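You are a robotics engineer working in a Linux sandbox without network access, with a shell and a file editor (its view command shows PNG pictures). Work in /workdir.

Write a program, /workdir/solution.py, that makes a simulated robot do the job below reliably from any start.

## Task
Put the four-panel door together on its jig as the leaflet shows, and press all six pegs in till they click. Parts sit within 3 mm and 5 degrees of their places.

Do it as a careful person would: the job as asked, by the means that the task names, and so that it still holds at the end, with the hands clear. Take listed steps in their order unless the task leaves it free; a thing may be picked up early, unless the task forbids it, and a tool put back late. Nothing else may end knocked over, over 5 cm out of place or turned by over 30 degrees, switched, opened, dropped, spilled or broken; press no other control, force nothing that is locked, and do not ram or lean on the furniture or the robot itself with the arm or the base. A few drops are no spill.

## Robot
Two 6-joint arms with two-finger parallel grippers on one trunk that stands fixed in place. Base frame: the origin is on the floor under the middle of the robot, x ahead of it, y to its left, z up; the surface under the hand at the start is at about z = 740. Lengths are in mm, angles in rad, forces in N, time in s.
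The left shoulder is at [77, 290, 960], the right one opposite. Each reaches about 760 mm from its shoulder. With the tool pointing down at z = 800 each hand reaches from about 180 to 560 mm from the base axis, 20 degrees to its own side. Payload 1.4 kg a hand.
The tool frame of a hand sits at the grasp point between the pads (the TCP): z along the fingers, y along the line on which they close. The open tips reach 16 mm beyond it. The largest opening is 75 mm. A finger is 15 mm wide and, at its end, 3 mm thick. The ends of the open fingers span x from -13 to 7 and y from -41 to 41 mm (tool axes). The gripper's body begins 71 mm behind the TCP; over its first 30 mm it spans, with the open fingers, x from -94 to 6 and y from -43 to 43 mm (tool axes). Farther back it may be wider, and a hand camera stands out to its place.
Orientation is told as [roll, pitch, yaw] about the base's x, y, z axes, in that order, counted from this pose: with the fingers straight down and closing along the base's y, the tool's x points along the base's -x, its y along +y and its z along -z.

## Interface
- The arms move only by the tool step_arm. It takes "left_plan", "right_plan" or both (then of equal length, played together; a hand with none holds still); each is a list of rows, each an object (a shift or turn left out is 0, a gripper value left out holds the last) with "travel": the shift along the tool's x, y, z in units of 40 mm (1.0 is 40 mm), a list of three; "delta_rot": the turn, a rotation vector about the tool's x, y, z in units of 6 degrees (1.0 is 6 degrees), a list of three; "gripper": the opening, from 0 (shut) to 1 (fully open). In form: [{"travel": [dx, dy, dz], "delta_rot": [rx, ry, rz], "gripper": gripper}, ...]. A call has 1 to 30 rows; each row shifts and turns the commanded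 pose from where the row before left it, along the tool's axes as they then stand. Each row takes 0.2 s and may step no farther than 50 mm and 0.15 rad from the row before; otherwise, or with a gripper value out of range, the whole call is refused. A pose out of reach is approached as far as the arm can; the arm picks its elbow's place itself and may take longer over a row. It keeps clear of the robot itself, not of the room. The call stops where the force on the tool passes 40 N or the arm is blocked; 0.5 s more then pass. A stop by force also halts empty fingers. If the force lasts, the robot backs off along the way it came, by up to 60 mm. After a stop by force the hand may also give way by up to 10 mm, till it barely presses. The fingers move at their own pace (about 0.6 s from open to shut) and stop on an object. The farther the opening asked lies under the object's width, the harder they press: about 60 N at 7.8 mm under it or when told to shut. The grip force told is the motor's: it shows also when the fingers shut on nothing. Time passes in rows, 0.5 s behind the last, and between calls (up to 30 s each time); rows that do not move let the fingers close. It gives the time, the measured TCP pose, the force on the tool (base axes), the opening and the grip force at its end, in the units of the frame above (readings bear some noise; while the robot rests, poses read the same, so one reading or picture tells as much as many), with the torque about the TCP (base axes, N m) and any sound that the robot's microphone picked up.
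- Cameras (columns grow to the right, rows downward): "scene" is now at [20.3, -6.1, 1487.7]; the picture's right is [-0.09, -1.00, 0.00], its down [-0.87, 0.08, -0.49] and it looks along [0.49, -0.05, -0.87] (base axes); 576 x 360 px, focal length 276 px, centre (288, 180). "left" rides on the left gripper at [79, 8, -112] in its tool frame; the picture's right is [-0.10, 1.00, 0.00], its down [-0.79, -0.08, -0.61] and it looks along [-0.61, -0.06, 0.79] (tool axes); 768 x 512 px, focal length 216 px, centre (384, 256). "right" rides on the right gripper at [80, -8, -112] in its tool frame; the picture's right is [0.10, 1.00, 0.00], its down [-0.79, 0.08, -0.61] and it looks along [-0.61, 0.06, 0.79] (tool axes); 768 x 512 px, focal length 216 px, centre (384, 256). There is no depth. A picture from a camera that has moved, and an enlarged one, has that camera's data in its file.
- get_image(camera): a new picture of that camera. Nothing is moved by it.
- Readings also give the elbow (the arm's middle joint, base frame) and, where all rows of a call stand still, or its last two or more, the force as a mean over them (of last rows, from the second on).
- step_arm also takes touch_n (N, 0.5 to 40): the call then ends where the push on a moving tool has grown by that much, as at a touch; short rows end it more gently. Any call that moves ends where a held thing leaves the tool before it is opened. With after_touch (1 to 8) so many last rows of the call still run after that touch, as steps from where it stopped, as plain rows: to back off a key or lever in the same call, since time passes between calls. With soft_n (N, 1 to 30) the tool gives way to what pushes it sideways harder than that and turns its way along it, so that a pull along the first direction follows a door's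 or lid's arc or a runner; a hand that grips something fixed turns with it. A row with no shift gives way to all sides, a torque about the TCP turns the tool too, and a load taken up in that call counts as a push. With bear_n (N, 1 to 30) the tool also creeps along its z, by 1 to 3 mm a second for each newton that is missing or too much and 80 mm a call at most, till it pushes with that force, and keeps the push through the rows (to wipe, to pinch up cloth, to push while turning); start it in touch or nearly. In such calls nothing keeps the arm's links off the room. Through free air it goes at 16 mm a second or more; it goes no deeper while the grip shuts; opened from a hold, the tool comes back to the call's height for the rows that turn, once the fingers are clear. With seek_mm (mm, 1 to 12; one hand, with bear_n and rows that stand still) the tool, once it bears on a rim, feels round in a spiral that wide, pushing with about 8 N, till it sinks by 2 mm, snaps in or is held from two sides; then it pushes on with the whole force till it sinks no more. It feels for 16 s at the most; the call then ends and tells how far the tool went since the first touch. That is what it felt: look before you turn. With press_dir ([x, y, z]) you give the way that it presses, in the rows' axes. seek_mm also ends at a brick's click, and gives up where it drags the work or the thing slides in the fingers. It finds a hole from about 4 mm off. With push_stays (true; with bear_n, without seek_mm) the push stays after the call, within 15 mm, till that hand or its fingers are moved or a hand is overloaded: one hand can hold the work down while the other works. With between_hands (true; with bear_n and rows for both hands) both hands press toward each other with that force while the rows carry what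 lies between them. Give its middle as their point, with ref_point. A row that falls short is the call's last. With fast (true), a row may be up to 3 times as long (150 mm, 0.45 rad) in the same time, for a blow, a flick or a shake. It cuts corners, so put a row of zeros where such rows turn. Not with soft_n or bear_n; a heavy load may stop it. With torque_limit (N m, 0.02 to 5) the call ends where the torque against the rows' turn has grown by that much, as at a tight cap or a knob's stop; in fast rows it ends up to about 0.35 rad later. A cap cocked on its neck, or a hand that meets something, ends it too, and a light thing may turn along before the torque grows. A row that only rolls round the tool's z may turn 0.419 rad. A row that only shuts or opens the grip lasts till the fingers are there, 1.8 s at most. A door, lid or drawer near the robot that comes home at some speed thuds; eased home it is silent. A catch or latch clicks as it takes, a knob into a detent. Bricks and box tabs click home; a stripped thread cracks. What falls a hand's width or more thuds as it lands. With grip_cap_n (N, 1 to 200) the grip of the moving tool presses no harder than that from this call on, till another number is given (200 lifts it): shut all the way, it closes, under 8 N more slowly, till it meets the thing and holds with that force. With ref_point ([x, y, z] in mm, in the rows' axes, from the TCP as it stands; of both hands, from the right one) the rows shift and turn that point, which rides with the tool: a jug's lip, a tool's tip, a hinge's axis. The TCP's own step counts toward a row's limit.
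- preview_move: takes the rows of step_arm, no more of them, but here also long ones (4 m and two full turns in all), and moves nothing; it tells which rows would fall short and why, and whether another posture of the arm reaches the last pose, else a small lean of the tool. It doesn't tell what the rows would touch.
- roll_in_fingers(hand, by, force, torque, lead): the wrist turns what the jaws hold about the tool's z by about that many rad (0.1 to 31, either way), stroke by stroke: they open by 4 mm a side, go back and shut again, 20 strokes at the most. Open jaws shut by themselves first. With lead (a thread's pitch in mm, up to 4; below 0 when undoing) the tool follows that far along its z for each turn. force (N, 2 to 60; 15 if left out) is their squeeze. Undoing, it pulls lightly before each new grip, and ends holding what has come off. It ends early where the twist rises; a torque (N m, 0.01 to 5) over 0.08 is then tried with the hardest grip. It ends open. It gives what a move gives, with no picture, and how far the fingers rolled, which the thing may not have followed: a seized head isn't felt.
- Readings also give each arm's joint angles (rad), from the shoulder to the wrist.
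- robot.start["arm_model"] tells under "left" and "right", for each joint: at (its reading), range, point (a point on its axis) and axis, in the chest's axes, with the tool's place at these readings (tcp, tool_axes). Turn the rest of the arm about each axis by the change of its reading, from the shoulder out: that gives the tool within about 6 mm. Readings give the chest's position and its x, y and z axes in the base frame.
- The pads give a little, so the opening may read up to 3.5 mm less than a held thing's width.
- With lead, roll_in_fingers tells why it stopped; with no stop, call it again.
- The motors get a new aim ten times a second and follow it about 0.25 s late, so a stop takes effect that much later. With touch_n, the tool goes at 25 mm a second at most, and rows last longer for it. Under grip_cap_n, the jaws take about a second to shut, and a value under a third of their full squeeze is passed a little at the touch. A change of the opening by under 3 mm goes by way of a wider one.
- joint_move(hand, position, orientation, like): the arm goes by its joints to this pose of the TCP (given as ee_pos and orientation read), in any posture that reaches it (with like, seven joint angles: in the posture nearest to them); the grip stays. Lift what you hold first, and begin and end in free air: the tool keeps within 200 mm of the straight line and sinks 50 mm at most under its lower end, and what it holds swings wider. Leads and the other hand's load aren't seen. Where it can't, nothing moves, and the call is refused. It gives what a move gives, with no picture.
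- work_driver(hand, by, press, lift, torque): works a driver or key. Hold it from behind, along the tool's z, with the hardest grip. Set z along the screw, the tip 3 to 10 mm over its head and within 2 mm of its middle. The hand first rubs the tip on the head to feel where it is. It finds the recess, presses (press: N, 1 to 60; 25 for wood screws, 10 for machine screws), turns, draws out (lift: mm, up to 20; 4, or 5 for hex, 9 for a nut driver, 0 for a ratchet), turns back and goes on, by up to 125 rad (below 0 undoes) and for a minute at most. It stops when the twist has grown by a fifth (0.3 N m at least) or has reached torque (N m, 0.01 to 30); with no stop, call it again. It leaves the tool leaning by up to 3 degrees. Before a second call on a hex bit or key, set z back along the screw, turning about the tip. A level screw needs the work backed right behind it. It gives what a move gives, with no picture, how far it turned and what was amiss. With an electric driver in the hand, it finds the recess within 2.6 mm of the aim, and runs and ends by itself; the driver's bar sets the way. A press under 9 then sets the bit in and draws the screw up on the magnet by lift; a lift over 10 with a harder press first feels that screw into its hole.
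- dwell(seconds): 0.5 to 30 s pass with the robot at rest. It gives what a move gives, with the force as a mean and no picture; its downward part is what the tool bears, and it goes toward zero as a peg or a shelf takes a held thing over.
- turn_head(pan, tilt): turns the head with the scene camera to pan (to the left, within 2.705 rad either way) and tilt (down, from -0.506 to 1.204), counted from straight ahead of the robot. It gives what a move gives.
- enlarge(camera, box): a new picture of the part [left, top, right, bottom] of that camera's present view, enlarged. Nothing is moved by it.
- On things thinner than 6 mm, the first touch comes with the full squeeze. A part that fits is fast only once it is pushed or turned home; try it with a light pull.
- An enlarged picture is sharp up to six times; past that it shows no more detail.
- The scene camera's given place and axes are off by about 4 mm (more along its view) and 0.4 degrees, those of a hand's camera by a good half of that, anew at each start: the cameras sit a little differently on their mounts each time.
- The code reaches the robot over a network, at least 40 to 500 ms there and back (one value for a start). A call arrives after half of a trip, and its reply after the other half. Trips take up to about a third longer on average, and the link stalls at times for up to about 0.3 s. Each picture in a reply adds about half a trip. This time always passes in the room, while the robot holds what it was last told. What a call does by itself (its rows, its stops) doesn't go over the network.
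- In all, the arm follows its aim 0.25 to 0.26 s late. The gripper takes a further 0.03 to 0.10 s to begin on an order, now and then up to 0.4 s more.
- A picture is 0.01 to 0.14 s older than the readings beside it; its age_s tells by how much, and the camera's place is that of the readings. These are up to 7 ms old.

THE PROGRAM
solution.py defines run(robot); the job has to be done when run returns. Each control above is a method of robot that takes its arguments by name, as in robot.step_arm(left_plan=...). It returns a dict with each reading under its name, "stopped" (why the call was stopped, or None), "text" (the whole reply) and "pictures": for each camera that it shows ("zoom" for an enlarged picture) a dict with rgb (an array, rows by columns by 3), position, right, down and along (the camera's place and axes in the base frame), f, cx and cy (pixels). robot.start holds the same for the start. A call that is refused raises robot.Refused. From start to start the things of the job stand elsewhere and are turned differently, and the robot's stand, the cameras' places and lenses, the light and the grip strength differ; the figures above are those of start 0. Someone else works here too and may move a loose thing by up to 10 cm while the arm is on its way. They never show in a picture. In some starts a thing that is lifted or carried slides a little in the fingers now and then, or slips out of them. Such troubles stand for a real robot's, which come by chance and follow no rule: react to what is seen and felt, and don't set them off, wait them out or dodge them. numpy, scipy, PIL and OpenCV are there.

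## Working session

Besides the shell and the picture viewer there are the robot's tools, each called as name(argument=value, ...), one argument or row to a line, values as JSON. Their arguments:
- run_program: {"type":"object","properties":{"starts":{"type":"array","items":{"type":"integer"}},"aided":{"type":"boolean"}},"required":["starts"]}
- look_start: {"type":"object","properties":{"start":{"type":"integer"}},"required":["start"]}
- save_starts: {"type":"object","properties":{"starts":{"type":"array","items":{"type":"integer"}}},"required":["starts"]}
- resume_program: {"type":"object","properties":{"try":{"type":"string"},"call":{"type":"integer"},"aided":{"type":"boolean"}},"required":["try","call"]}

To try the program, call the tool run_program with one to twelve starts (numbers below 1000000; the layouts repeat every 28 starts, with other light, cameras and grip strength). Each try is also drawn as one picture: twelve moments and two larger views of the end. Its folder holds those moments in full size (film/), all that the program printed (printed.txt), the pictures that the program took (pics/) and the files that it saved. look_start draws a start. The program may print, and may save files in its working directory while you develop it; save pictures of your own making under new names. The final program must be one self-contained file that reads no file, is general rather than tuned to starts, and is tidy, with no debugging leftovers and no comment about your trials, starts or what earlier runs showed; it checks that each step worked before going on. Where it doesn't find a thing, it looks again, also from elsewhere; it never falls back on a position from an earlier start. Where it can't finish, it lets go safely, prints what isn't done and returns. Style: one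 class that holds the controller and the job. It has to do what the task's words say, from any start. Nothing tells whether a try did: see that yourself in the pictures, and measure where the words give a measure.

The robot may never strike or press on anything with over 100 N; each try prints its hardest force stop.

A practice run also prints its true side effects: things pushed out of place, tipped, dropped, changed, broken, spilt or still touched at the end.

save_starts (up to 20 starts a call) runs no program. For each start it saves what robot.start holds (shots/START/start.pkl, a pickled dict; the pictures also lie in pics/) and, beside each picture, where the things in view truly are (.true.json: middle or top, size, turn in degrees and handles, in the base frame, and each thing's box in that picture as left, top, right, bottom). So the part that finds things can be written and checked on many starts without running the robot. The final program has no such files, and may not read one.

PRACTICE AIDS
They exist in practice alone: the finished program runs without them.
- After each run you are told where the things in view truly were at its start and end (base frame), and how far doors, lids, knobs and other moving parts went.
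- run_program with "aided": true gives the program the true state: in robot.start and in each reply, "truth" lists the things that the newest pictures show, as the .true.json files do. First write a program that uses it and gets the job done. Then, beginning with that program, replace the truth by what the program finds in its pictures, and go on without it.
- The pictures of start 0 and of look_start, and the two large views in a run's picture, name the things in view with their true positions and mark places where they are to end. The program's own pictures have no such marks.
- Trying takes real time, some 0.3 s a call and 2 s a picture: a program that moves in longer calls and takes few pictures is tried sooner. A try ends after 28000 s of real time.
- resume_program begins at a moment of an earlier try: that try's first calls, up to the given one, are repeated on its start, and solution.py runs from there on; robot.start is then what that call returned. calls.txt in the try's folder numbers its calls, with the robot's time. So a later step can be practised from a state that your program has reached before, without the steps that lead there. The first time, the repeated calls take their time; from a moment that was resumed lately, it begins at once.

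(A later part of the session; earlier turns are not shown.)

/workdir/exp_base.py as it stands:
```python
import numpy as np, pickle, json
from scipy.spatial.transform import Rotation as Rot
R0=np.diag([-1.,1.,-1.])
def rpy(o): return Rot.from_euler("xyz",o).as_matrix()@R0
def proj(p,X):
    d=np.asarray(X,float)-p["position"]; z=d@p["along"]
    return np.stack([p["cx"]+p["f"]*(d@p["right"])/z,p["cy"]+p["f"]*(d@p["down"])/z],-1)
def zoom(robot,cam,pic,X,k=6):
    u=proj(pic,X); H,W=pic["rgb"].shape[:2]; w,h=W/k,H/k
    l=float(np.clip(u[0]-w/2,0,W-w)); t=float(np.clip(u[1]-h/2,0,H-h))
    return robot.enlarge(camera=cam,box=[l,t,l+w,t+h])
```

```bash
cd /workdir && cat tools.py | head -40; ls runs/044_start1013/v05[0-4]*; python3 - <<'E'
import cv2,numpy as np
d='/workdir/runs/044_start1013/'
fs=['v0497_1','v0505_1','v0508_1','v0512_0','v0522_0','v0538_1']
ims=[]
for f in fs:
    im=cv2.imread(d+f+'.jpg')
    if f.endswith('_0'): im=im[150:380,210:555]
    im=cv2.resize(im,(600,400),interpolation=cv2.INTER_CUBIC); cv2.putText(im,f,(5,20),0,.7,(0,0,255),2); ims.append(im)
cv2.imwrite('/workdir/view1.png',np.vstack([np.hstack(ims[:3]),np.hstack(ims[3:])]))
E
```

```text
import numpy as np, cv2, json, glob, os
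def montage(paths, cols, out, scale=1.0, labels=None):
    ims=[cv2.imread(p) if isinstance(p,str) else p for p in paths]
    ims=[cv2.resize(i,None,fx=scale,fy=scale,interpolation=cv2.INTER_AREA if scale<1 else cv2.INTER_CUBIC) for i in ims]
    h=max(i.shape[0] for i in ims); w=max(i.shape[1] for i in ims)
    rows=(len(ims)+cols-1)//cols
    M=np.zeros((rows*h,cols*w,3),np.uint8)
    for k,i in enumerate(ims):
        r,c=divmod(k,cols); M[r*h:r*h+i.shape[0],c*w:c*w+i.shape[1]]=i
        if labels: cv2.putText(M,str(labels[k]),(c*w+4,r*h+16),0,0.55,(0,255,255),2)
    cv2.imwrite(out,M)
def load(path):
    p=json.load(open(path[:-4]+'.json')); p={k:(np.array(v) if isinstance(v,list) else v) for k,v in p.items()}
    p['rgb']=cv2.imread(path)[:,:,::-1].copy(); return p
def proj(p,X):
    d=np.asarray(X,float)-p["position"]; z=d@p["along"]
    return np.stack([p["cx"]+p["f"]*(d@p["right"])/z,p["cy"]+p["f"]*(d@p["down"])/z],-1)
def back(p,u,z):
    u=np.asarray(u,float)
    d=p['along']+((u[...,0:1]-p['cx'])*p['right']+(u[...,1:2]-p['cy'])*p['down'])/p['f']
    return p['position']+d*((z-p['position'][2])/d[...,2:3])
def ortho(p,z,x0,x1,y0,y1,s=4,grid=10,gain=1.5):
    ys=np.arange(y1,y0,-1/s); xs=np.arange(x1,x0,-1/s)
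    X,Y=np.meshgrid(xs,ys,indexing='ij'); u=proj(p,np.stack([X,Y,np.full_like(X,z)],-1)).astype(np.float32)-0.5
    im=cv2.remap(p['rgb'][:,:,::-1].copy(),u[...,0],u[...,1],cv2.INTER_CUBIC)
    im=np.clip(im*gain,0,255).astype(np.uint8)
    for x in range(int(np.ceil(x0/grid))*grid,int(x1),grid):
        r=int(round((x1-x)*s)); cv2.putText(im,str(x),(0,r),0,.35,(0,255,255),1)
        for y in range(int(np.ceil(y0/grid))*grid,int(y1),grid):
            c=int(round((y1-y)*s)); cv2.circle(im,(c,r),1,(255,255,0),-1)
    for y in range(int(np.ceil(y0/grid))*grid,int(y1),grid*2):
        c=int(round((y1-y)*s)); cv2.putText(im,str(y),(c-8,10),0,.35,(0,255,255),1)
    return im
import pickle
from exp_base import rpy
def camT(p):
    T=np.eye(4); T[:3,:3]=np.stack([p['right'],p['down'],p['along']],1); T[:3,3]=p['position']; return T
def mount(start,h):
    d=pickle.load(open(f'shots/{start}/start.pkl','rb')); T=np.eye(4); T[:3,:3]=rpy(d[h+'_orientation']); T[:3,3]=d[h+'_ee_pos']
    return np.linalg.inv(T)@camT(d['pictures'][h])
runs/044_start1013/v0501_0.jpg
runs/044_start1013/v0505_0.jpg
runs/044_start1013/v0505_1.jpg
runs/044_start1013/v0508_0.jpg
runs/044_start1013/v0508_1.jpg
runs/044_start1013/v0512_0.jpg
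runs/044_start1013/v0522_0.jpg
runs/044_start1013/v0535_0.jpg
runs/044_start1013/v0538_0.jpg
runs/044_start1013/v0538_1.jpg
runs/044_start1013/v0544_0.jpg
```

View /workdir/view1.png

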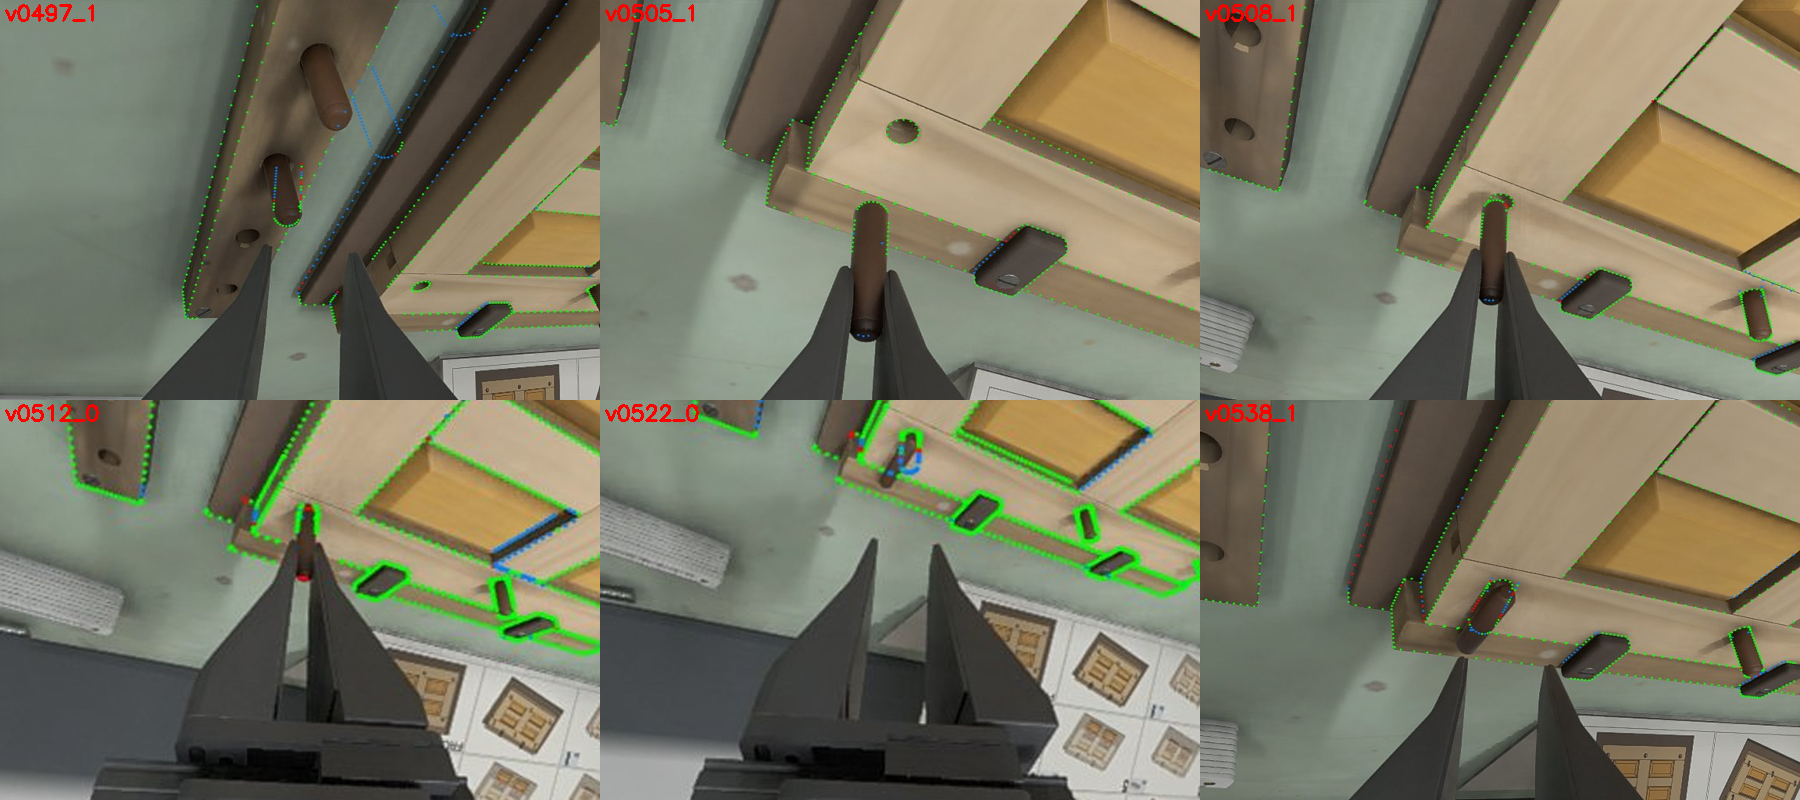

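```bash
cd /workdir && awk -F'[][]' '$2>=300 && $2<=510' runs/044_start1019/log.txt | grep -v -E "\] look [a-z]+ ok|lowered" | cut -c1-190
```

```text
[311] play [-132.6   -1.1    8. ] [-133.  -113.5    8. ] 2.2330854456176326
[314] between pa(-148.6 -59.7 8.4 | 0.1 0.1 0.1) ra(-56.3 -0.6 8.0 | 0.0 0.0 0.0) ra(-56.9 -114.6 8.0 | 0.0 0.0 1.5)
[316] entered pa(-121.7 -57.9 9.3 | 0.1 2.0 0.4) ra(-57.1 -0.1 8.0 | 0.0 0.0 -0.4) ra(-56.8 -114.5 8.0 | 0.0 0.0 1.3)
[318] push right [-0.   0.5 -0.9] 1.5430020169612098
[324] pushed pa(-93.8 -55.3 8.0 | 0.0 0.0 2.5) ra(-56.8 -114.2 8.0 | 0.0 0.0 1.5) ra(-57.1 0.7 8.0 | 0.0 0.0 -1.0) ra(-56.3 112.6 8.0 | 0.0 0.0 -0.3)
[324] push right [-0.   0.5 -0.9] 1.6111256570434827
[330] pushed pa(-88.2 -54.5 8.0 | 0.0 0.0 0.3) ra(-56.6 -114.0 8.0 | 0.0 0.0 1.4) ra(-56.8 1.4 8.0 | 0.0 0.0 -1.4) ra(-56.3 112.6 8.0 | 0.0 0.0 -0.3)
[330] checkpoint 09 t=659
[330] cpu 151 wall 1149
[330] ===== panel
[330] stroke 11.8 [797.2  13.5 772.3 -23.9] -34 1 1.35
[330] chart left True 12.3
[330] stroke 6.4 [741.3  39.  776.5 -27.2] 28 3 3.03
[330] chart right True 6.9
[330] route None 10.215548129267365 left [540.3 245.2] [ 0.   0.  20.7] [ 0.   0.3 -1. ] (array([340.,   0.]), np.float64(3.141592653589793))
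[348] route None 5.882214795934033 right [343.1  -3.2] [  0.  110.   19.3] [-0.  -0.7 -0.7] False
[368] found pa(144.3 -94.9 0.0 | 0.0 0.0 147.8) 0.92 107 107
[368] stroked [751.3 -41. ] 148 [0. 0.] 0
[368] stroke 6.1 [752.7  45.5 742.2 -28.7] 28 3 3.44
[374] pushed [ 5.1  5.5  4.8  1.1 -1.7  0.8]
[384] found pa(156.2 -117.6 0.0 | 0.0 0.0 121.7) 0.92 110 110
[384] stroked [763.1 -63.7] 122 [11.1 33.7] -35
[384] stroke 6.2 [779.9   9.1 773.6 -35.5] 28 1 1.46
[390] pushed [ 4.4  5.7  4.6  1.2 -1.4  0.7]
[400] found pa(162.0 -138.2 0.0 | 0.0 0.0 118.4) 0.92 132 132
[400] stroked [769.  -84.2] 119 [9.9 9. ] 1
[400] stroke 6.7 [814.1  -9.9 793.7 -50. ] 9 1 2.3
[406] pushed [ 5.1  5.5  3.9  1.1 -1.5  0.7]
[416] found pa(163.6 -150.1 0.0 | 0.0 0.0 99.2) 0.91 134 134
[416] stroked [770.6 -96.1] 99 [17.2 17.3] -18
[416] stroke 7.9 [ 774.4 -149.3  742.5 -117.6] 9 4 1.68
[422] pushed [ 7.  -1.1  3.2 -0.2 -1.7 -0.6]
[432] found pa(163.1 -130.1 0.0 | 0.0 0.0 73.3) 0.89 79 79
[432] stroked [770.  -76.1] 73 [9.6 1.9] 0
[432] stroke 7.4 [833.9  -7.6 799.9 -74.4] 9 0 1.93
[438] pushed [ 4.1  8.1  3.6  1.3 -1.2  1. ]
[440] STOPPED stopped in row 20 (right hand): the held thing left the tool; the commanded pose is now the measured one
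[440] lost st(-160.0 -510.1 102.8 | 4.0 -1.6 96.1)
[440] SETBACK the stile slipped out of the right hand
[451] found st(-120.9 -437.2 0.0 | 0.0 0.0 101.2) 0.93 335 336
[451] found pa(162.8 -170.5 0.0 | 0.0 0.0 99.5) 0.9 163 163
[451] stroke 6.9 [ 772.6 -175.5  756.8 -156.1] 3 3 1.67
[451] chart right True 7.4
[451] route None 5.882214795934033 right [ 487.1 -384.2] [  0.  110.   19.3] [-0.  -0.7 -0.7] False
[459] look right FAIL [0.4 0.2 0.7] [-0.  -0.3 -0.5] pe:9/53 pe:10/53 st:32/36
[468] found pa(162.3 -170.4 0.0 | 0.0 0.0 99.6) 0.9 157 157
[468] stroked [ 769.9 -116.5] 100 [0. 0.] 0
[468] stroke 6.9 [ 772.6 -175.5  756.8 -156.1] 3 3 1.53
[474] pushed [ 3.6 -1.6  0.4 -0.4 -0.5 -0.3]
[476] STOPPED stopped in row 17 (right hand): the held thing left the tool; the commanded pose is now the measured one
[476] SOUND heard: thud | stopped in row 17 (right hand): the held thing left the tool; the commanded pose is now the measured one thud
[476] lost st(-155.7 -491.4 107.8 | 7.3 -5.6 95.7)
[476] SETBACK the stile slipped out of the right hand
[487] found st(-129.2 -422.9 0.0 | 0.0 0.0 101.5) 0.94 327 328
[487] found pa(162.4 -168.5 0.0 | 0.0 0.0 96.1) 0.9 137 137
[487] stroke 6.3 [ 770.7 -175.9  754.9 -156.5] 3 4 1.35
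[487] chart right True 6.8
[487] route None 6.0220024939235355 right [ 478.8 -369.9] [  0.  110.   19.3] [-0.  -0.7 -0.7] False
[491] look right FAIL [ 0.9  0.1 -0.2] [ 1.   1.8 -0.5] pe:11/64 pe:11/64 pe:7/64 st:63/79
[491] SETBACK the stile isn't where it was
[502] found st(-129.1 -422.8 0.0 | 0.0 0.0 101.4) 0.94 348 349
[502] found pa(162.5 -168.4 0.0 | 0.0 0.0 96.1) 0.9 136 136
[502] stroke 6.3 [ 770.7 -175.9  754.9 -156.5] 3 4 1.43
[502] chart right True 6.8
[502] route None 6.027270386861531 right [ 478.9 -369.9] [  0.  110.   19.3] [-0.  -0.7 -0.7] False
[506] look right FAIL [ 1.2 -0.5  0.4] [ 0.8  1.5 -0.4] pe:11/64 pe:8/64 pe:10/64 st:68/79
[506] SETBACK the stile isn't where it was
```

```bash
cd /workdir && grep -c MOVED runs/044_start*/log.txt; grep -h MOVED runs/044_start1019/log.txt | head; python3 - <<'E'
import cv2,numpy as np
d='/workdir/runs/044_start1019/'
ims=[cv2.imread(d+f+'.jpg') for f in ('v0491_0','v0459_0')]
cv2.imwrite('/workdir/view1.png',np.hstack(ims))
E
awk -F'[][]' '$2>=451 && $2<=492' runs/044_start1019/log.txt | grep look | cut -c1-170; grep -h "peg at" runs/04[34]_start*/log.txt | awk '{gsub(/\[/," ");gsub(/\]/," "); print int($8-0.5)}' | sort -n | uniq -c | tr '\n' ';'
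```

```text
runs/044_start1008/log.txt:0
runs/044_start1010/log.txt:0
runs/044_start1011/log.txt:0
runs/044_start1013/log.txt:14
runs/044_start1015/log.txt:0
runs/044_start1017/log.txt:0
runs/044_start1019/log.txt:0
runs/044_start1022/log.txt:0
runs/044_start1024/log.txt:3
runs/044_start1027/log.txt:0
runs/044_start1031/log.txt:0
runs/044_start1035/log.txt:0
[453] look right ok [0.1 3.6 1.5] [ 1.4 -0.1  0.3] pe:7/64 pe:7/64 st:153/167
[455] look right ok [0.5 0.  1.2] [ 0.2 -0.2 -0. ] pe:9/64 pe:9/64 st:73/80
[459] look right FAIL [0.4 0.2 0.7] [-0.  -0.3 -0.5] pe:9/53 pe:10/53 st:32/36
[470] look right ok [-0.4 -0.1 -0.1] [-0.1 -0.   0. ] ji:438/516 ra:60/73 pe:47/47 pe:43/47 pe:43/47 pe:21/27 ra:56/74 ra:92/99 mu:26/28 pa:33/34 st*:33/40
[472] look right ok [0.5 0.2 0.3] [-0.1 -0.1 -0. ] ji:365/411 ra:77/77 pe:38/50 pe:39/49 pe:46/47 pe:40/47 pe:26/30 ra:53/55 ra:100/107 mu:25/26 mu:50/64 pa:14/16 pa:38/4
[489] look right ok [0.8 0.4 0.4] [ 0.8 -0.  -0.1] pe:8/64 pe:7/64 pe:8/64 st:145/159
[491] look right FAIL [ 0.9  0.1 -0.2] [ 1.   1.8 -0.5] pe:11/64 pe:11/64 pe:7/64 st:63/79
     14 -14;     68 -13;     42 -12;      5 -11;      3 -10;      2 -9;      1 -8;      1 -7;      2 -6;      1 -4;      2 -3;      8 -2;      1 -1;     12 0;
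```

View /workdir/view1.png

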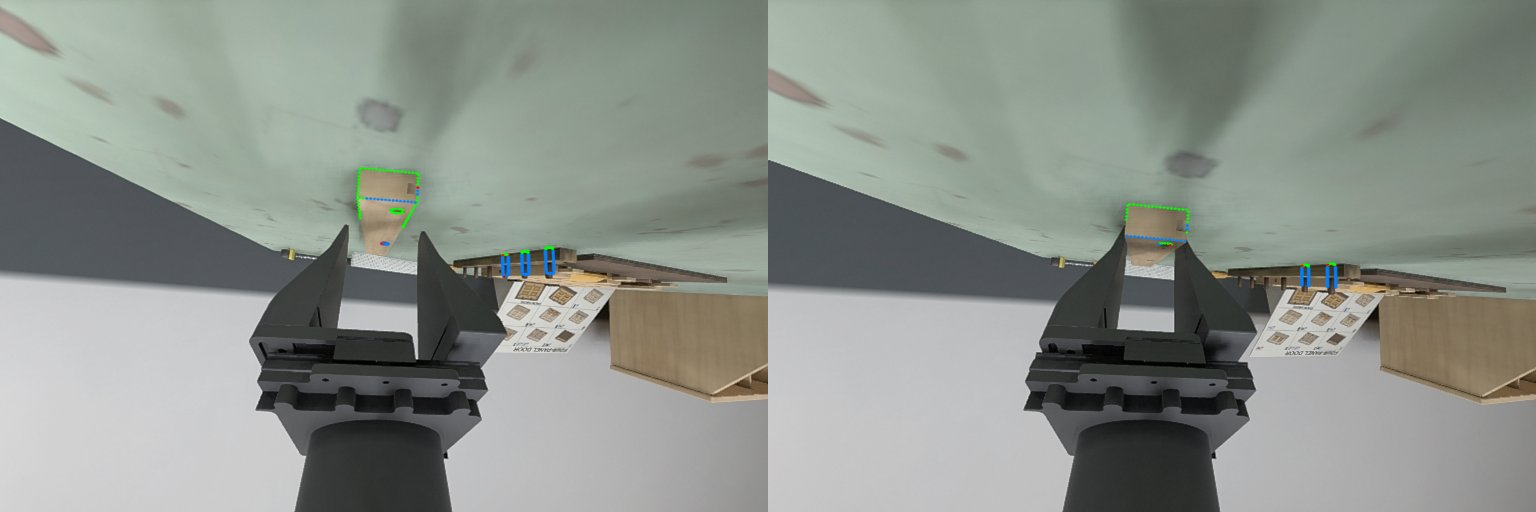

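```bash
cd /workdir && awk -F'[][]' '$2>=392 && $2<=535' runs/044_start1010/log.txt | grep -v -E "\] look [a-z]+ ok|cpu|checkpoint" | cut -c1-170; echo; awk -F'[][]' '$2>=455 && $2<=505' runs/044_start1024/log.txt | grep -v -E "\] look [a-z]+ ok|cpu|checkpoint" | cut -c1-170;  echo; awk -F'[][]' '$2>=222 && $2<=272' runs/044_start1031/log.txt | grep -v -E "found|cpu|checkpoint" | cut -c1-170
```

```text
[392] creep [-129.5  131.9] 1.164434588284507 st(-130.0 1.2 8.0 | 0.0 0.0 -0.2)
[394] creep [-129.5  131.1] 1.0675120071912523 st(-130.0 1.1 8.0 | 0.0 0.0 -0.2)
[396] creep [-129.5  130.3] 0.3388418732696481 st(-129.8 0.3 8.0 | 0.0 0.0 -0.2)
[399] square st(-129.5 1.0 8.0 | 0.0 0.0 -0.8)
[399] ===== ('peg', 9.3, 112.0)
[399] peg route left [ 409.7 -194.1  744. ] [ 0.6  0.  -0.8] -0.9547603207700588 -0.3491870901269966
[407] STOPPED stopped in row 1 (left hand): the force on the tool passed its limit at 40 N (the readings are from after the stop); the commanded pose is now the measured 
[408] peg grasp [-0.4  0.3 -1.1] 6.5
[412] peg grasp [17.5 -0.1 30.6] [-0.6 -0.  -0.8] 7.7
[419] peg at -0.8 0 [ 4.4 -1.8 -9.7] [-0.8  1.2  2.4] st(-129.5 1.0 8.0 | 0.0 0.0 -0.8)
[420] pressed 8 [-0.9 -0.6  7.2]
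[421] pressed 12 [-0.4 -0.2 12.9]
[422] STOPPED stopped in row 2 (left hand): the arm was blocked (hand on something outside); the commanded pose is now the measured one
[425] NO CLICK
[425] peg route left [569.2 114.5 751.8] [ 0.4  0.  -0.9] -0.3491870901269966 -0.3491870901269966
[433] peg grasp [-6.6 -0.3 -5.6] 6.5
[437] peg grasp [ 3.   0.  32.6] [-0.4 -0.  -0.9] 6.5
[444] peg at -0.8 0 [  0.2   0.4 -11.4] [1.3 0.4 0.3] st(-129.5 1.0 8.0 | 0.0 0.0 -0.8)
[445] pressed 8 [ 2.1 -1.8  6.9]
[446] pressed 12 [ 1.7 -1.2 14.2]
[447] pressed 16 [ 1.1 -0.2 18.4]
[448] pressed 20 [ 2.  -1.7 21.9]
[449] pressed 24 [ 3.  -1.1 23.7]
[452] NO CLICK
[452] peg route left [569.2 114.5 751.8] [ 0.4  0.  -0.9] -0.3491870901269966 -0.3491870901269966
[466] peg grasp [ 0.6 -0.  -2.1] 6.3
[470] peg grasp [11.7 -0.1 33. ] [-0.4  0.  -0.9] 6.3
[477] peg at -0.8 0 [  0.5  -0.1 -11.8] [ 1.1 -0.1  0.1] st(-129.5 1.0 8.0 | 0.0 0.0 -0.8)
[478] SOUND heard: snap | stops so far: 2, the hardest at 40 N snap
[478] pressed 8 [-0.6  0.5  7.3]
[481] ===== ('peg', 9.3, 0)
[481] peg route right [ 592.7 -192.6  744. ] [ 0.6  0.  -0.8] 0.1991536319385204 0.5352437265404844
[491] peg grasp [ 0.7  0.2 -1. ] 6.5
[495] peg grasp [17.3 -0.1 31.2] [-0.6 -0.  -0.8] 6.5
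[502] peg at -0.8 0 [ -0.8  -0.8 -13.6] [-3.4 -0.8  2.4] st(-129.5 1.0 8.0 | 0.0 0.0 -0.8)
[503] pressed 8 [-0.6  0.3  9.3]
[504] pressed 12 [ 0.1 -0.1 14.4]
[505] STOPPED stopped in row 2 (right hand): the arm was blocked; the commanded pose is now the measured one
[508] NO CLICK
[508] peg route right [570.3   2.5 751.8] [ 0.6  0.  -0.8] 0.5352437265404844 0.5352437265404844
[522] peg grasp [-1.  -0.1 -1.2] 6.8
[523] SOUND heard: pop | stops so far: 3, the hardest at 40 N pop
[526] peg grasp [15.4 -0.  32.2] [-0.6  0.  -0.8] 6.9
[532] peg at -0.8 0 [ -0.8  -0.3 -12.6] [-1.  -0.5  2.5] st(-129.5 1.0 8.0 | 0.0 0.0 -0.8)
[533] SOUND heard: snap | stops so far: 3, the hardest at 40 N snap
[533] pressed 8 [0.7 0.6 8.8]

[459] peg grasp [ 0.8 -0.2 -1. ] 6.3
[463] peg grasp [22.1  0.1 28. ] [-0.7  0.  -0.7] 6.3
[470] peg at -0.8 0 [ 3.   2.6 -2.9] [-1.4 -2.6  4.1] st(-130.4 -1.2 8.0 | 0.0 0.0 -0.7)
[477] peg at -2 0 [ 2.4  1.3 -8.8] [-1.  -0.3  1.7] st(-130.4 -1.2 8.0 | 0.0 0.0 -0.7)
[478] STOPPED stopped in row 3 (right hand): the arm was blocked; the commanded pose is now the measured one
[481] NO CLICK
[481] peg route left [581.8 116.4 751.8] [ 0.3  0.  -0.9] -0.3382516613517546 -0.3382516613517546
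[493] peg grasp [-0.1 -0.  -1.8] 6.3
[497] peg grasp [ 9.8 -0.1 34.2] [-0.3 -0.  -0.9] 6.3
[504] peg at -0.8 0 [  0.2   0.3 -13. ] [-1.1 -0.4  0.3] st(-130.4 -1.2 8.0 | 0.0 0.0 -0.7)
[505] SOUND heard: snap | stops so far: 1 snap
[505] pressed 8 [ 1.7 -2.2  8.8]

[222] look right ok [0.3 1.5 1.6] [0.2 0.3 0.2] ji:343/354 ra:92/102 ra:21/30 mu:29/58 pa:0/27 pa:40/40 mu:83/93
[226] look right ok [ 0.9  0.  -1. ] [ 0.   0.1 -0.1] ji:360/367 ra:107/113 ra:59/68 mu:52/54 mu:95/101
[226] pushed mu(-54.4 -55.2 8.0 | 0.0 0.0 -0.2) ra(-56.4 -114.9 8.0 | 0.0 0.0 2.4) ra(-56.5 3.0 8.0 | 0.0 0.0 -1.6) ra(-57.0 113.9 8.0 | 0.0 0.0 -1.4)
[226] ===== muntin
[226] route None 12.552224890683572 left [672.3  46.3] [ 0.  30.  19.3] [-0.  -0.7 -0.7] (array([300.,   0.]), np.float64(0.0))
[229] look left ok [0.9 2.2 0.8] [ 0.2 -0.5  0.2] ji:221/306 pe:33/46 pe:26/47 ra:21/90 ra:31/37 mu:10/10 pa:24/25 ra:15/15 pa:39/44 mu:95/96
[231] look left ok [0.4 0.3 0.4] [-0.1 -0.  -0. ] ji:119/204 pe:27/37 pe:21/36 ra:43/72 ra:18/20 pa:38/42 ra:9/11 pa:33/41 mu:52/54
[233] SETBACK the fingers missed the muntin
[244] route None 12.558650143881444 left [672.5  48.1] [ 0.  30.  19.3] [-0.  -0.7 -0.7] (array([300.,   0.]), np.float64(0.0))
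[246] look left ok [-0.3  0.3 -0.3] [ 0.   0.1 -0. ] ji:239/310 pe:39/47 pe:29/47 ra:36/88 ra:34/42 mu:9/10 pa:23/23 ra:14/15 pa:39/43 mu:93/94
[248] look left ok [-0.2  0.2  0.1] [-0.  -0.1 -0.1] ji:111/181 pe:30/35 pe:24/35 ra:25/50 ra:17/21 pa:29/31 ra:11/14 pa:36/42 mu:44/48
[250] SETBACK the fingers missed the muntin
[261] route None 12.226685356178884 left [671.7  47.5] [ 0.  30.  19.3] [-0.  -0.7 -0.7] (array([300.,   0.]), np.float64(0.0))
[263] look left ok [ 0.7  0.2 -0.4] [-0.1 -0.   0. ] ji:215/290 pe:38/49 pe:33/48 ra:20/87 ra:27/33 mu:10/11 pa:23/23 ra:13/13 pa:36/41 mu:95/96
[265] look left ok [-0.2  0.1  0.8] [ 0.1 -0.1  0. ] ji:111/189 pe:31/36 pe:23/37 ra:28/53 ra:18/21 pa:37/39 ra:11/14 pa:37/45 mu:48/51
[271] look left ok [-1.3  0.2 -0.7] [-0.1 -0.   0.2] ji:47/109 pe:0/12 pe:6/12 ra:9/11
```

```bash
cd /workdir && wc -l src/*.py && cat build.py && cat ed.py && cat src/00_head.py src/10_init.py
```

```text
   242 src/00_head.py
    37 src/10_init.py
   254 src/20_vision.py
    38 src/30_kin.py
   180 src/40_motion.py
   120 src/50_look.py
   278 src/55_survey.py
    92 src/60_plan.py
   376 src/70_handle.py
   208 src/75_fetch.py
   105 src/80_pegs.py
   139 src/85_job.py
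     2 src/90_run.py
  2071 total
import sys,glob
s="".join(open(f).read()+("\n\n" if '00_' in f else "") for f in sorted(glob.glob('src/[0-8]*.py')))
tail=open('exp/dev.py').read()+open(sys.argv[1]).read() if len(sys.argv)>1 else open('src/90_run.py').read()
open('solution.py','w').write(s.rstrip('\n')+"\n\n\n"+tail)
compile(open('solution.py').read(),'solution.py','exec')
def sub(f,*pairs):
    f='/workdir/'+f; s=open(f).read()
    for a,b in pairs:
        assert a in s,(f,a)
        s=s.replace(a,b)
    open(f,'w').write(s)
"""Assemble the four-panel door on its jig and peg it.

Every part is found by fitting its edges to the pictures. The hand cameras are
located against the jig and the parts in the same way, so all moves are made in
one frame that does not depend on the arms' own readings.
"""
import itertools
import re
from types import SimpleNamespace

import cv2
import numpy as np
from scipy.linalg import block_diag
from scipy.ndimage import gaussian_filter, map_coordinates
from scipy.optimize import linprog
from scipy.spatial.transform import Rotation

HANDS = ("left", "right")
TABLE_Z = 740.0
BOARD, THICK = 8.0, 17.8
DOOR_TOP = BOARD + THICK
PEG_LENGTH, PEG_RADIUS, PEG_ROUND = 34.0, 4.0, 2.6
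RAIL_PITCH = 112.0
HOLE_INSET, HOLE_DEPTH = 9.3, 14.0
RACK_PITCH = 36.0
RAIL_END, TENON_SIDE, TONGUE_SIDE = 76.7, 10.9, 44.2
# The parts in the leaflet's order, with the places of their middles on the jig.
STAGES = [[(kind, x, y) for y in ys] for kind, x, ys in (
    ("rail", -55.7, (0, RAIL_PITCH, -RAIL_PITCH)), ("panel", -22.7, (56, -56)), ("muntin", -55.7, (56, -56)),
    ("panel", -88.7, (56, -56)), ("stile", -127.7, (0,)))]
SLOTS = sum(STAGES, [])
# From where to where along the jig each kind of part is slid while it is held.
SLIDES = {"rail": (-100, -56), "stile": (-160, -147), "panel": (-171, -112), "muntin": (-150, -92)}
# From where on it is caught in the door, so that it can be let go and pushed home.
CAUGHT = {"rail": -67.2, "stile": -141.5, "panel": -125.3, "muntin": -102.6}
HOLES = [("peg", x, y) for x in (HOLE_INSET, -111.4 - HOLE_INSET) for y in (RAIL_PITCH, 0, -RAIL_PITCH)]

# The arms: shoulder offset, upper arm, forearm and its kink, wrist link, TCP from the wrist centre.
SHOULDER, UPPER_ARM, FOREARM, KINK, WRIST_LINK = 20.0, 264.0, 252.2, 0.2402, 74.0
TOOL = np.array([44.0, 0, 166.4])
# The robot's stand (front, side, top), and balls round the hand (middle and radius) that keep clear of it.
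STAND = np.array([135, 417, 893])
BALLS = np.array([(-43, 26, -123, 78), (-43, -26, -123, 78), (66, 0, -165, 42), (-35, 0, -43, 80)])
DOWN = np.diag([-1.0, 1, -1, 1])
# The joints: how far they trail a command backward and forward, their least step, their play.
LAG = np.array([[-4, -18, -6, -8, -8, -7], [4, 10, 6, 8, 8, 7]]) * 1e-3
LEAST_TURN = np.array([1.5, 3, 4, 3.5, 2.5, 2.5]) * 1e-3
BACKLASH = .002
STIFFNESS = np.array([80, 80, 80, 10, 10, 10]) * 1e3
JOINT_OFFSET = np.array([.012, .02, .02, .05, .04, .04])
BASE_OFFSET = np.array([8, 8, 1.5, .003, .006, .006])
CRUISE_Z = 840.0
SPARE_OPENING = 15
LEVER = np.array([1, 1, 1, 150, 150, 150])

# The cells in which the table is mapped, at half the height of the parts.
CELL = 2.5
TABLE_MAP = np.stack(np.broadcast_arrays(np.arange(100, 900, CELL)[:, None], np.arange(-820, 820, CELL), TABLE_Z + 9), -1)

# How far a thing's pose is doubted, in its own axes. A rail on the jig swings about its tenon.
RESTING = np.diag([2, 2, 0, 0, 0, .02])
TOUCHED = np.diag([4, 4, 0, 0, 0, .08])
LEANS = np.diag([4, 4, 3, .15, .1, .1])
SWINGS = np.diag([1.5, .5, 0, 0, 0, .025])
SWINGS[1, 5] = -62 * SWINGS[5, 5]
STANDS = np.diag([1.5, 1.5, 0, 0, 0, 0])
ASKEW = np.diag([2, 2, 2, .15, .15, 0])
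PINCHED = np.diag([.4, .6, 1.5, .01, .02, 0])
HELD = np.diag([2, 1.5, 1, .01, .02, .02])

# Materials: log(R/G), log(B/G) and log(G), in light that shows the gripper neutral.
TABLE, MAT, WOOD, ORANGE, FENCE, RACK, PEG, METAL, HOLE, GRIPPER = range(10)
COLOUR = np.array([[-.09, -.15, 0], [.18, -.19, -.75], [.18, -.30, 0], [.33, -.78, -.15],
                   [.19, -.36, -.25], [.17, -.33, -.65], [.40, -.28, -.95], [.08, -.04, -1.0],
                   [.20, -.35, -.8], [0, 0, -1.05]])
SPREAD = np.array([[.05, .06], [.05, .06], [.06, .10], [.08, .18], [.06, .10], [.08, .13],
                   [.13, .13], [.10, .10], [.20, .25], [.05, .06]])


class Setback(Exception):
    """A step didn't work out and has to be planned anew."""


def pose(xyz=(0, 0, 0), turn=(0, 0, 0)):
    """A 4x4 pose from a position and a rotation vector."""
    T = np.eye(4)
    T[:3, :3] = Rotation.from_rotvec(np.array(turn, float)).as_matrix()
    T[:3, 3] = xyz
    return T


def flat(x, y, z=0.0, yaw=0.0):
    return pose((x, y, z), (0, 0, yaw))


def flats(x, y, z, yaw):
    """Many level poses at once."""
    x, y, z, yaw = np.broadcast_arrays(x, y, z, yaw)
    c, s, o = np.cos(yaw), np.sin(yaw), np.zeros(x.shape)
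    return np.stack([c, -s, o, x, s, c, o, y, o, o, o + 1, z, o, o, o, o + 1], -1).reshape(*x.shape, 4, 4)


def inv(T):
    return np.linalg.inv(T)


def apply(T, points):
    return np.asarray(points, float) @ T[:3, :3].T + T[:3, 3]


def yaw_of(T):
    return np.arctan2(T[1, 0] - T[0, 1], T[0, 0] + T[1, 1])


def wrap(angle):
    return (angle + np.pi) % (2 * np.pi) - np.pi


def unit(v):
    return v / (np.linalg.norm(v, axis=-1, keepdims=True) + 1e-12)


def twist(A, B):
    """Shift and rotation vector that lead from pose A to pose B, in base axes."""
    return np.r_[B[:3, 3] - A[:3, 3], Rotation.from_matrix(B[:3, :3] @ A[:3, :3].T).as_rotvec()]


def moved(T, change):
    """Pose T shifted and turned about its own origin, in base axes."""
    out = pose(T[:3, 3] + change[:3], change[3:] if len(change) > 3 else (0, 0, 0))
    out[:3, :3] = out[:3, :3] @ T[:3, :3]
    return out


def thing(kind, T, doubt=None, rides=False):
    return SimpleNamespace(kind=kind, pose=T, doubt=doubt, rides=rides, found=0, shown=0,
                           groove=None, placed=None, seated=False, fallen=False, searches=0)


def grasp_pose(x, y, yaw, tilt, clear=3.5):
    """The TCP over (x, y), the fingers leaning by tilt toward yaw, their tips clear of z = 0."""
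    z = clear + 16 * np.cos(tilt) + max(6.5 * np.sin(tilt), -5 * np.sin(tilt))
    return flat(x, y, z, yaw) @ pose(turn=(0, -tilt, 0)) @ DOWN


def peg_grasp(tilt):
    """The TCP that holds an upright peg near its top, the fingers leaning toward its x."""
    T = pose(turn=(0, -tilt, 0)) @ DOWN
    return moved(T, (0, 0, PEG_LENGTH - 4) - apply(T, (.5, 0, 8)))


def grasps(width, force, heading, offsets, ends=()):
    """The ways to grip a part across its width, and what each costs. Held by one of its ends, it serves as a rake."""
    table = [(d, heading + turn, tilt) for d in offsets for turn in (0, np.pi) for tilt in np.arange(-.4, .85, .1)]
    table += [(d, heading + turn, .8) for d in ends for turn in (0, np.pi)]
    return SimpleNamespace(
        width=width, force=force, cost=np.array([abs(d - offsets[0]) / 30 + (tilt - .3) ** 2 * 4 for d, _, tilt in table]),
        handy=[k for k, (d, _, tilt) in enumerate(table) if d in (offsets[0], offsets[-1]) and round(tilt * 10) % 2],
        rakes=np.array([d < -100 for d, _, _ in table]),
        poses=np.array([grasp_pose(d * np.cos(yaw), d * np.sin(yaw), yaw, tilt) for d, yaw, tilt in table]))


def block(material, lower, z0, z1, upper=None):
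    """A solid between two rectangles (x0, x1, y0, y1) at heights z0 and z1."""
    corners = [(r[i], r[j], z) for r, z in ((lower, z0), (upper or lower, z1))
               for i, j in ((0, 2), (1, 2), (1, 3), (0, 3))]
    return material, np.array(corners, float)


def centred(a, b):
    return -a / 2, a / 2, -b / 2, b / 2


def shape(blocks, holes=()):
    """Face planes and edge samples of a thing made of blocks, with round holes on top."""
    faces = ((0, 3, 2, 1), (4, 5, 6, 7), (0, 1, 5, 4), (1, 2, 6, 5), (2, 3, 7, 6), (3, 0, 4, 7))
    planes, edges = [], []
    for _, c in blocks:
        normals = [unit(np.cross(c[f[2]] - c[f[0]], c[f[3]] - c[f[1]])) for f in faces]
        planes.append([np.r_[n, -n @ c[list(f)].mean(0)] for n, f in zip(normals, faces)])
        for (f, n), (g, m) in itertools.combinations(zip(faces, normals), 2):
            ends = sorted(set(f) & set(g))
            if len(ends) == 2:
                a, b = c[ends]
                length = np.linalg.norm(b - a)
                count = int(length / min(1.5 + length / 60, 5))
                edges += [np.r_[a + (b - a) * (k + .5) / count, unit(b - a), n, m] for k in range(count)]
    ring = np.linspace(0, 2 * np.pi, 14, endpoint=False)
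    rims = [(x + r * np.cos(a), y + r * np.sin(a), z, -np.sin(a), np.cos(a), 0)
            for x, y, z, r in holes for a in ring]
    corners = np.vstack([c for _, c in blocks])
    return SimpleNamespace(planes=np.array(planes), materials=np.array([m for m, _ in blocks]),
                           edges=np.array(edges), rims=np.array(rims).reshape(-1, 6),
                           corners=corners, radius=np.linalg.norm(corners, axis=1).max())


def stile_holes(x, z):
    return [(x, k * RAIL_PITCH, z, 4.05) for k in (-1, 0, 1)]


# Parts lie with x pointing the way they are slid in; a one-sided rail has its groove at +y.
# The jig's origin is on the table, under the middle of the fixed stile's grooved face.
SHAPES = {
    "jig": shape([block(MAT, (-174, 54.5, -150, 150), 0, BOARD),
                  block(WOOD, (0, 34.1, -129, 129), BOARD, DOOR_TOP),
                  block(FENCE, (34.1, 52.5, -134.7, 134.7), BOARD, DOOR_TOP + .3),
                  block(METAL, (23.8, 51, 48.5, 63.5), DOOR_TOP + .3, 31.8),
                  block(METAL, (23.8, 51, -63.5, -48.5), DOOR_TOP + .3, 31.8)],
                 stile_holes(HOLE_INSET, DOOR_TOP)),
    "rack": shape([block(RACK, centred(227.6, 27.7), 0, 15.2)]),
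    "stile": shape([block(WOOD, centred(34.1, 258), 0, THICK)], stile_holes(17 - HOLE_INSET, THICK)),
    "rail": shape([block(WOOD, centred(109.2, 33.7), 0, THICK), block(WOOD, centred(153.4, 21.8), 6.6, 11.3)],
                  [(x, 0, 11.3, 4.4) for x in (-65, 65)]),
    "muntin": shape([block(WOOD, centred(21.7, 77), 0, THICK), block(WOOD, centred(9.3, 88.2), 6.6, 11.3)]),
    "panel": shape([block(ORANGE, centred(54.7, 88.5), 6.8, 11.2),
                    block(ORANGE, centred(41, 75), 11.2, THICK, centred(27, 60)),
                    block(ORANGE, centred(27, 60), 0, 6.8, centred(41, 75))]),
    "peg": shape([block(PEG, centred(4.4, 4.4), 1, PEG_LENGTH - 1)]),
    "room for a peg": shape([block(PEG, centred(24, 24), 0, PEG_LENGTH)]),
    "room to work": shape([block(MAT, (-206, 54.5, -150, 150), 0, 60)]),
    "finger": shape([block(GRIPPER, (-32, 8, -1, 9), -10, 18, (-6, 8, -1, 4)),
                     block(GRIPPER, (-70, 13, 2, 27), -62, -10, (-32, 8, -1, 9)),
                     block(GRIPPER, (-70, 13, 2, 27), -100, -62)]),
    "palm": shape([block(GRIPPER, (-94, 8, -48, 48), -220, -60)]),
}

GRASPS = {"rail": grasps(33.7, 35, 0, (-8, 10, -25, 28, -45)),
          "stile": grasps(34.1, 60, np.pi / 2, (0, -30, -56, 30, 56), (-110,)),
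          "panel": grasps(54.7, 20, np.pi / 2, (0, -12, 12, -24, -34)),
          "muntin": grasps(21.7, 20, np.pi / 2, (0, -14, 14, -30))}

# The tries to put a mortise onto a tenon: how far beside it to aim, and how far to feel across it.
TAPS = ((0, 0), (0, 0), (0, 4), (0, 0), (.9, 0), (-.9, 0), (0, 6), (0, 0), (1.7, 0), (-1.7, 0), (0, 8), (0, 0))

PEG_TILTS = np.arange(.1, .9, .05)
FRICTION_ANGLE = .65

# Points of a finger (y from its pad) and of the hand's body, in tool axes.
FINGER = np.array([(6.5, 3.5, 13), (-5, 3.5, 13), (6.5, 0, 13), (-5, 0, 13), (6.5, 5, 0), (-18, 5, 0), (-18, 0, 0),
                   (-11.5, 2, 6.5), (-26, 3, -10), (6.5, 10, -20), (-35, 10, -20)])
BODY = np.array([(x, side * y, z) for side in (-1, 0, 1)
                 for x, y, z in ((98, 28, -97), (113, 28, -117), (60, 28, -85), (-94, 43, -71), (6, 43, -71))])
class DoorAssembly:
    """Controller and job."""

    def __init__(self, robot):
        self.robot = robot
        self.things, self.lost, self.futile = [], [], []
        self.surveys, self.clicked, self.random = 0, False, np.random.default_rng(0)
        self.arms = {}
        for name in HANDS:
            model = robot.start["arm_model"][name]
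            self.arms[name] = SimpleNamespace(
                name=name, side=1 if name == "right" else -1, limits=np.delete(model["range"], 2, 0),
                base=np.r_[model["point"][0][:2], 0] + robot.start["chest position"], read=None,
                lag=LAG.copy(), way=np.zeros(6, int), slack=np.zeros(6),
                looks=[], shift=np.zeros(3), travelled=0.0, held=None, grasp=None, origin=None, heading=0.0,
                parked=False, oriented=False)
        self.note(robot.start)
        self.gains = {name: self.colour_cast(p["rgb"]) for name, p in robot.start["pictures"].items()}
        for arm in self.arms.values():
            arm.command = arm.read.copy()
            arm.mount = inv(arm.read) @ self.camera_pose(robot.start["pictures"][arm.name])

    def note(self, reply):
        """Take over the readings of a reply. A peg snaps as it goes home and pops as it comes loose."""
        for name, arm in self.arms.items():
            read = pose(reply[name + "_ee_pos"])
            read[:3, :3] = Rotation.from_euler("xyz", reply[name + "_orientation"]).as_matrix() @ DOWN[:3, :3]
            q = self.joints(arm, read)[0]
            if arm.read is not None:
                arm.travelled += np.linalg.norm(twist(arm.read, read) * LEVER)
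                arm.slack = np.clip(arm.slack + (q - arm.q) / BACKLASH, -1, 1)
            arm.read, arm.q = read, q
            arm.width = reply[name + "_gripper_width"]
            arm.force = np.array(reply[name + "_wrist_force"])
        for sound in re.findall("snap|click|pop", reply["text"].partition("heard:")[2]):
            self.clicked = sound != "pop"
        return reply
```

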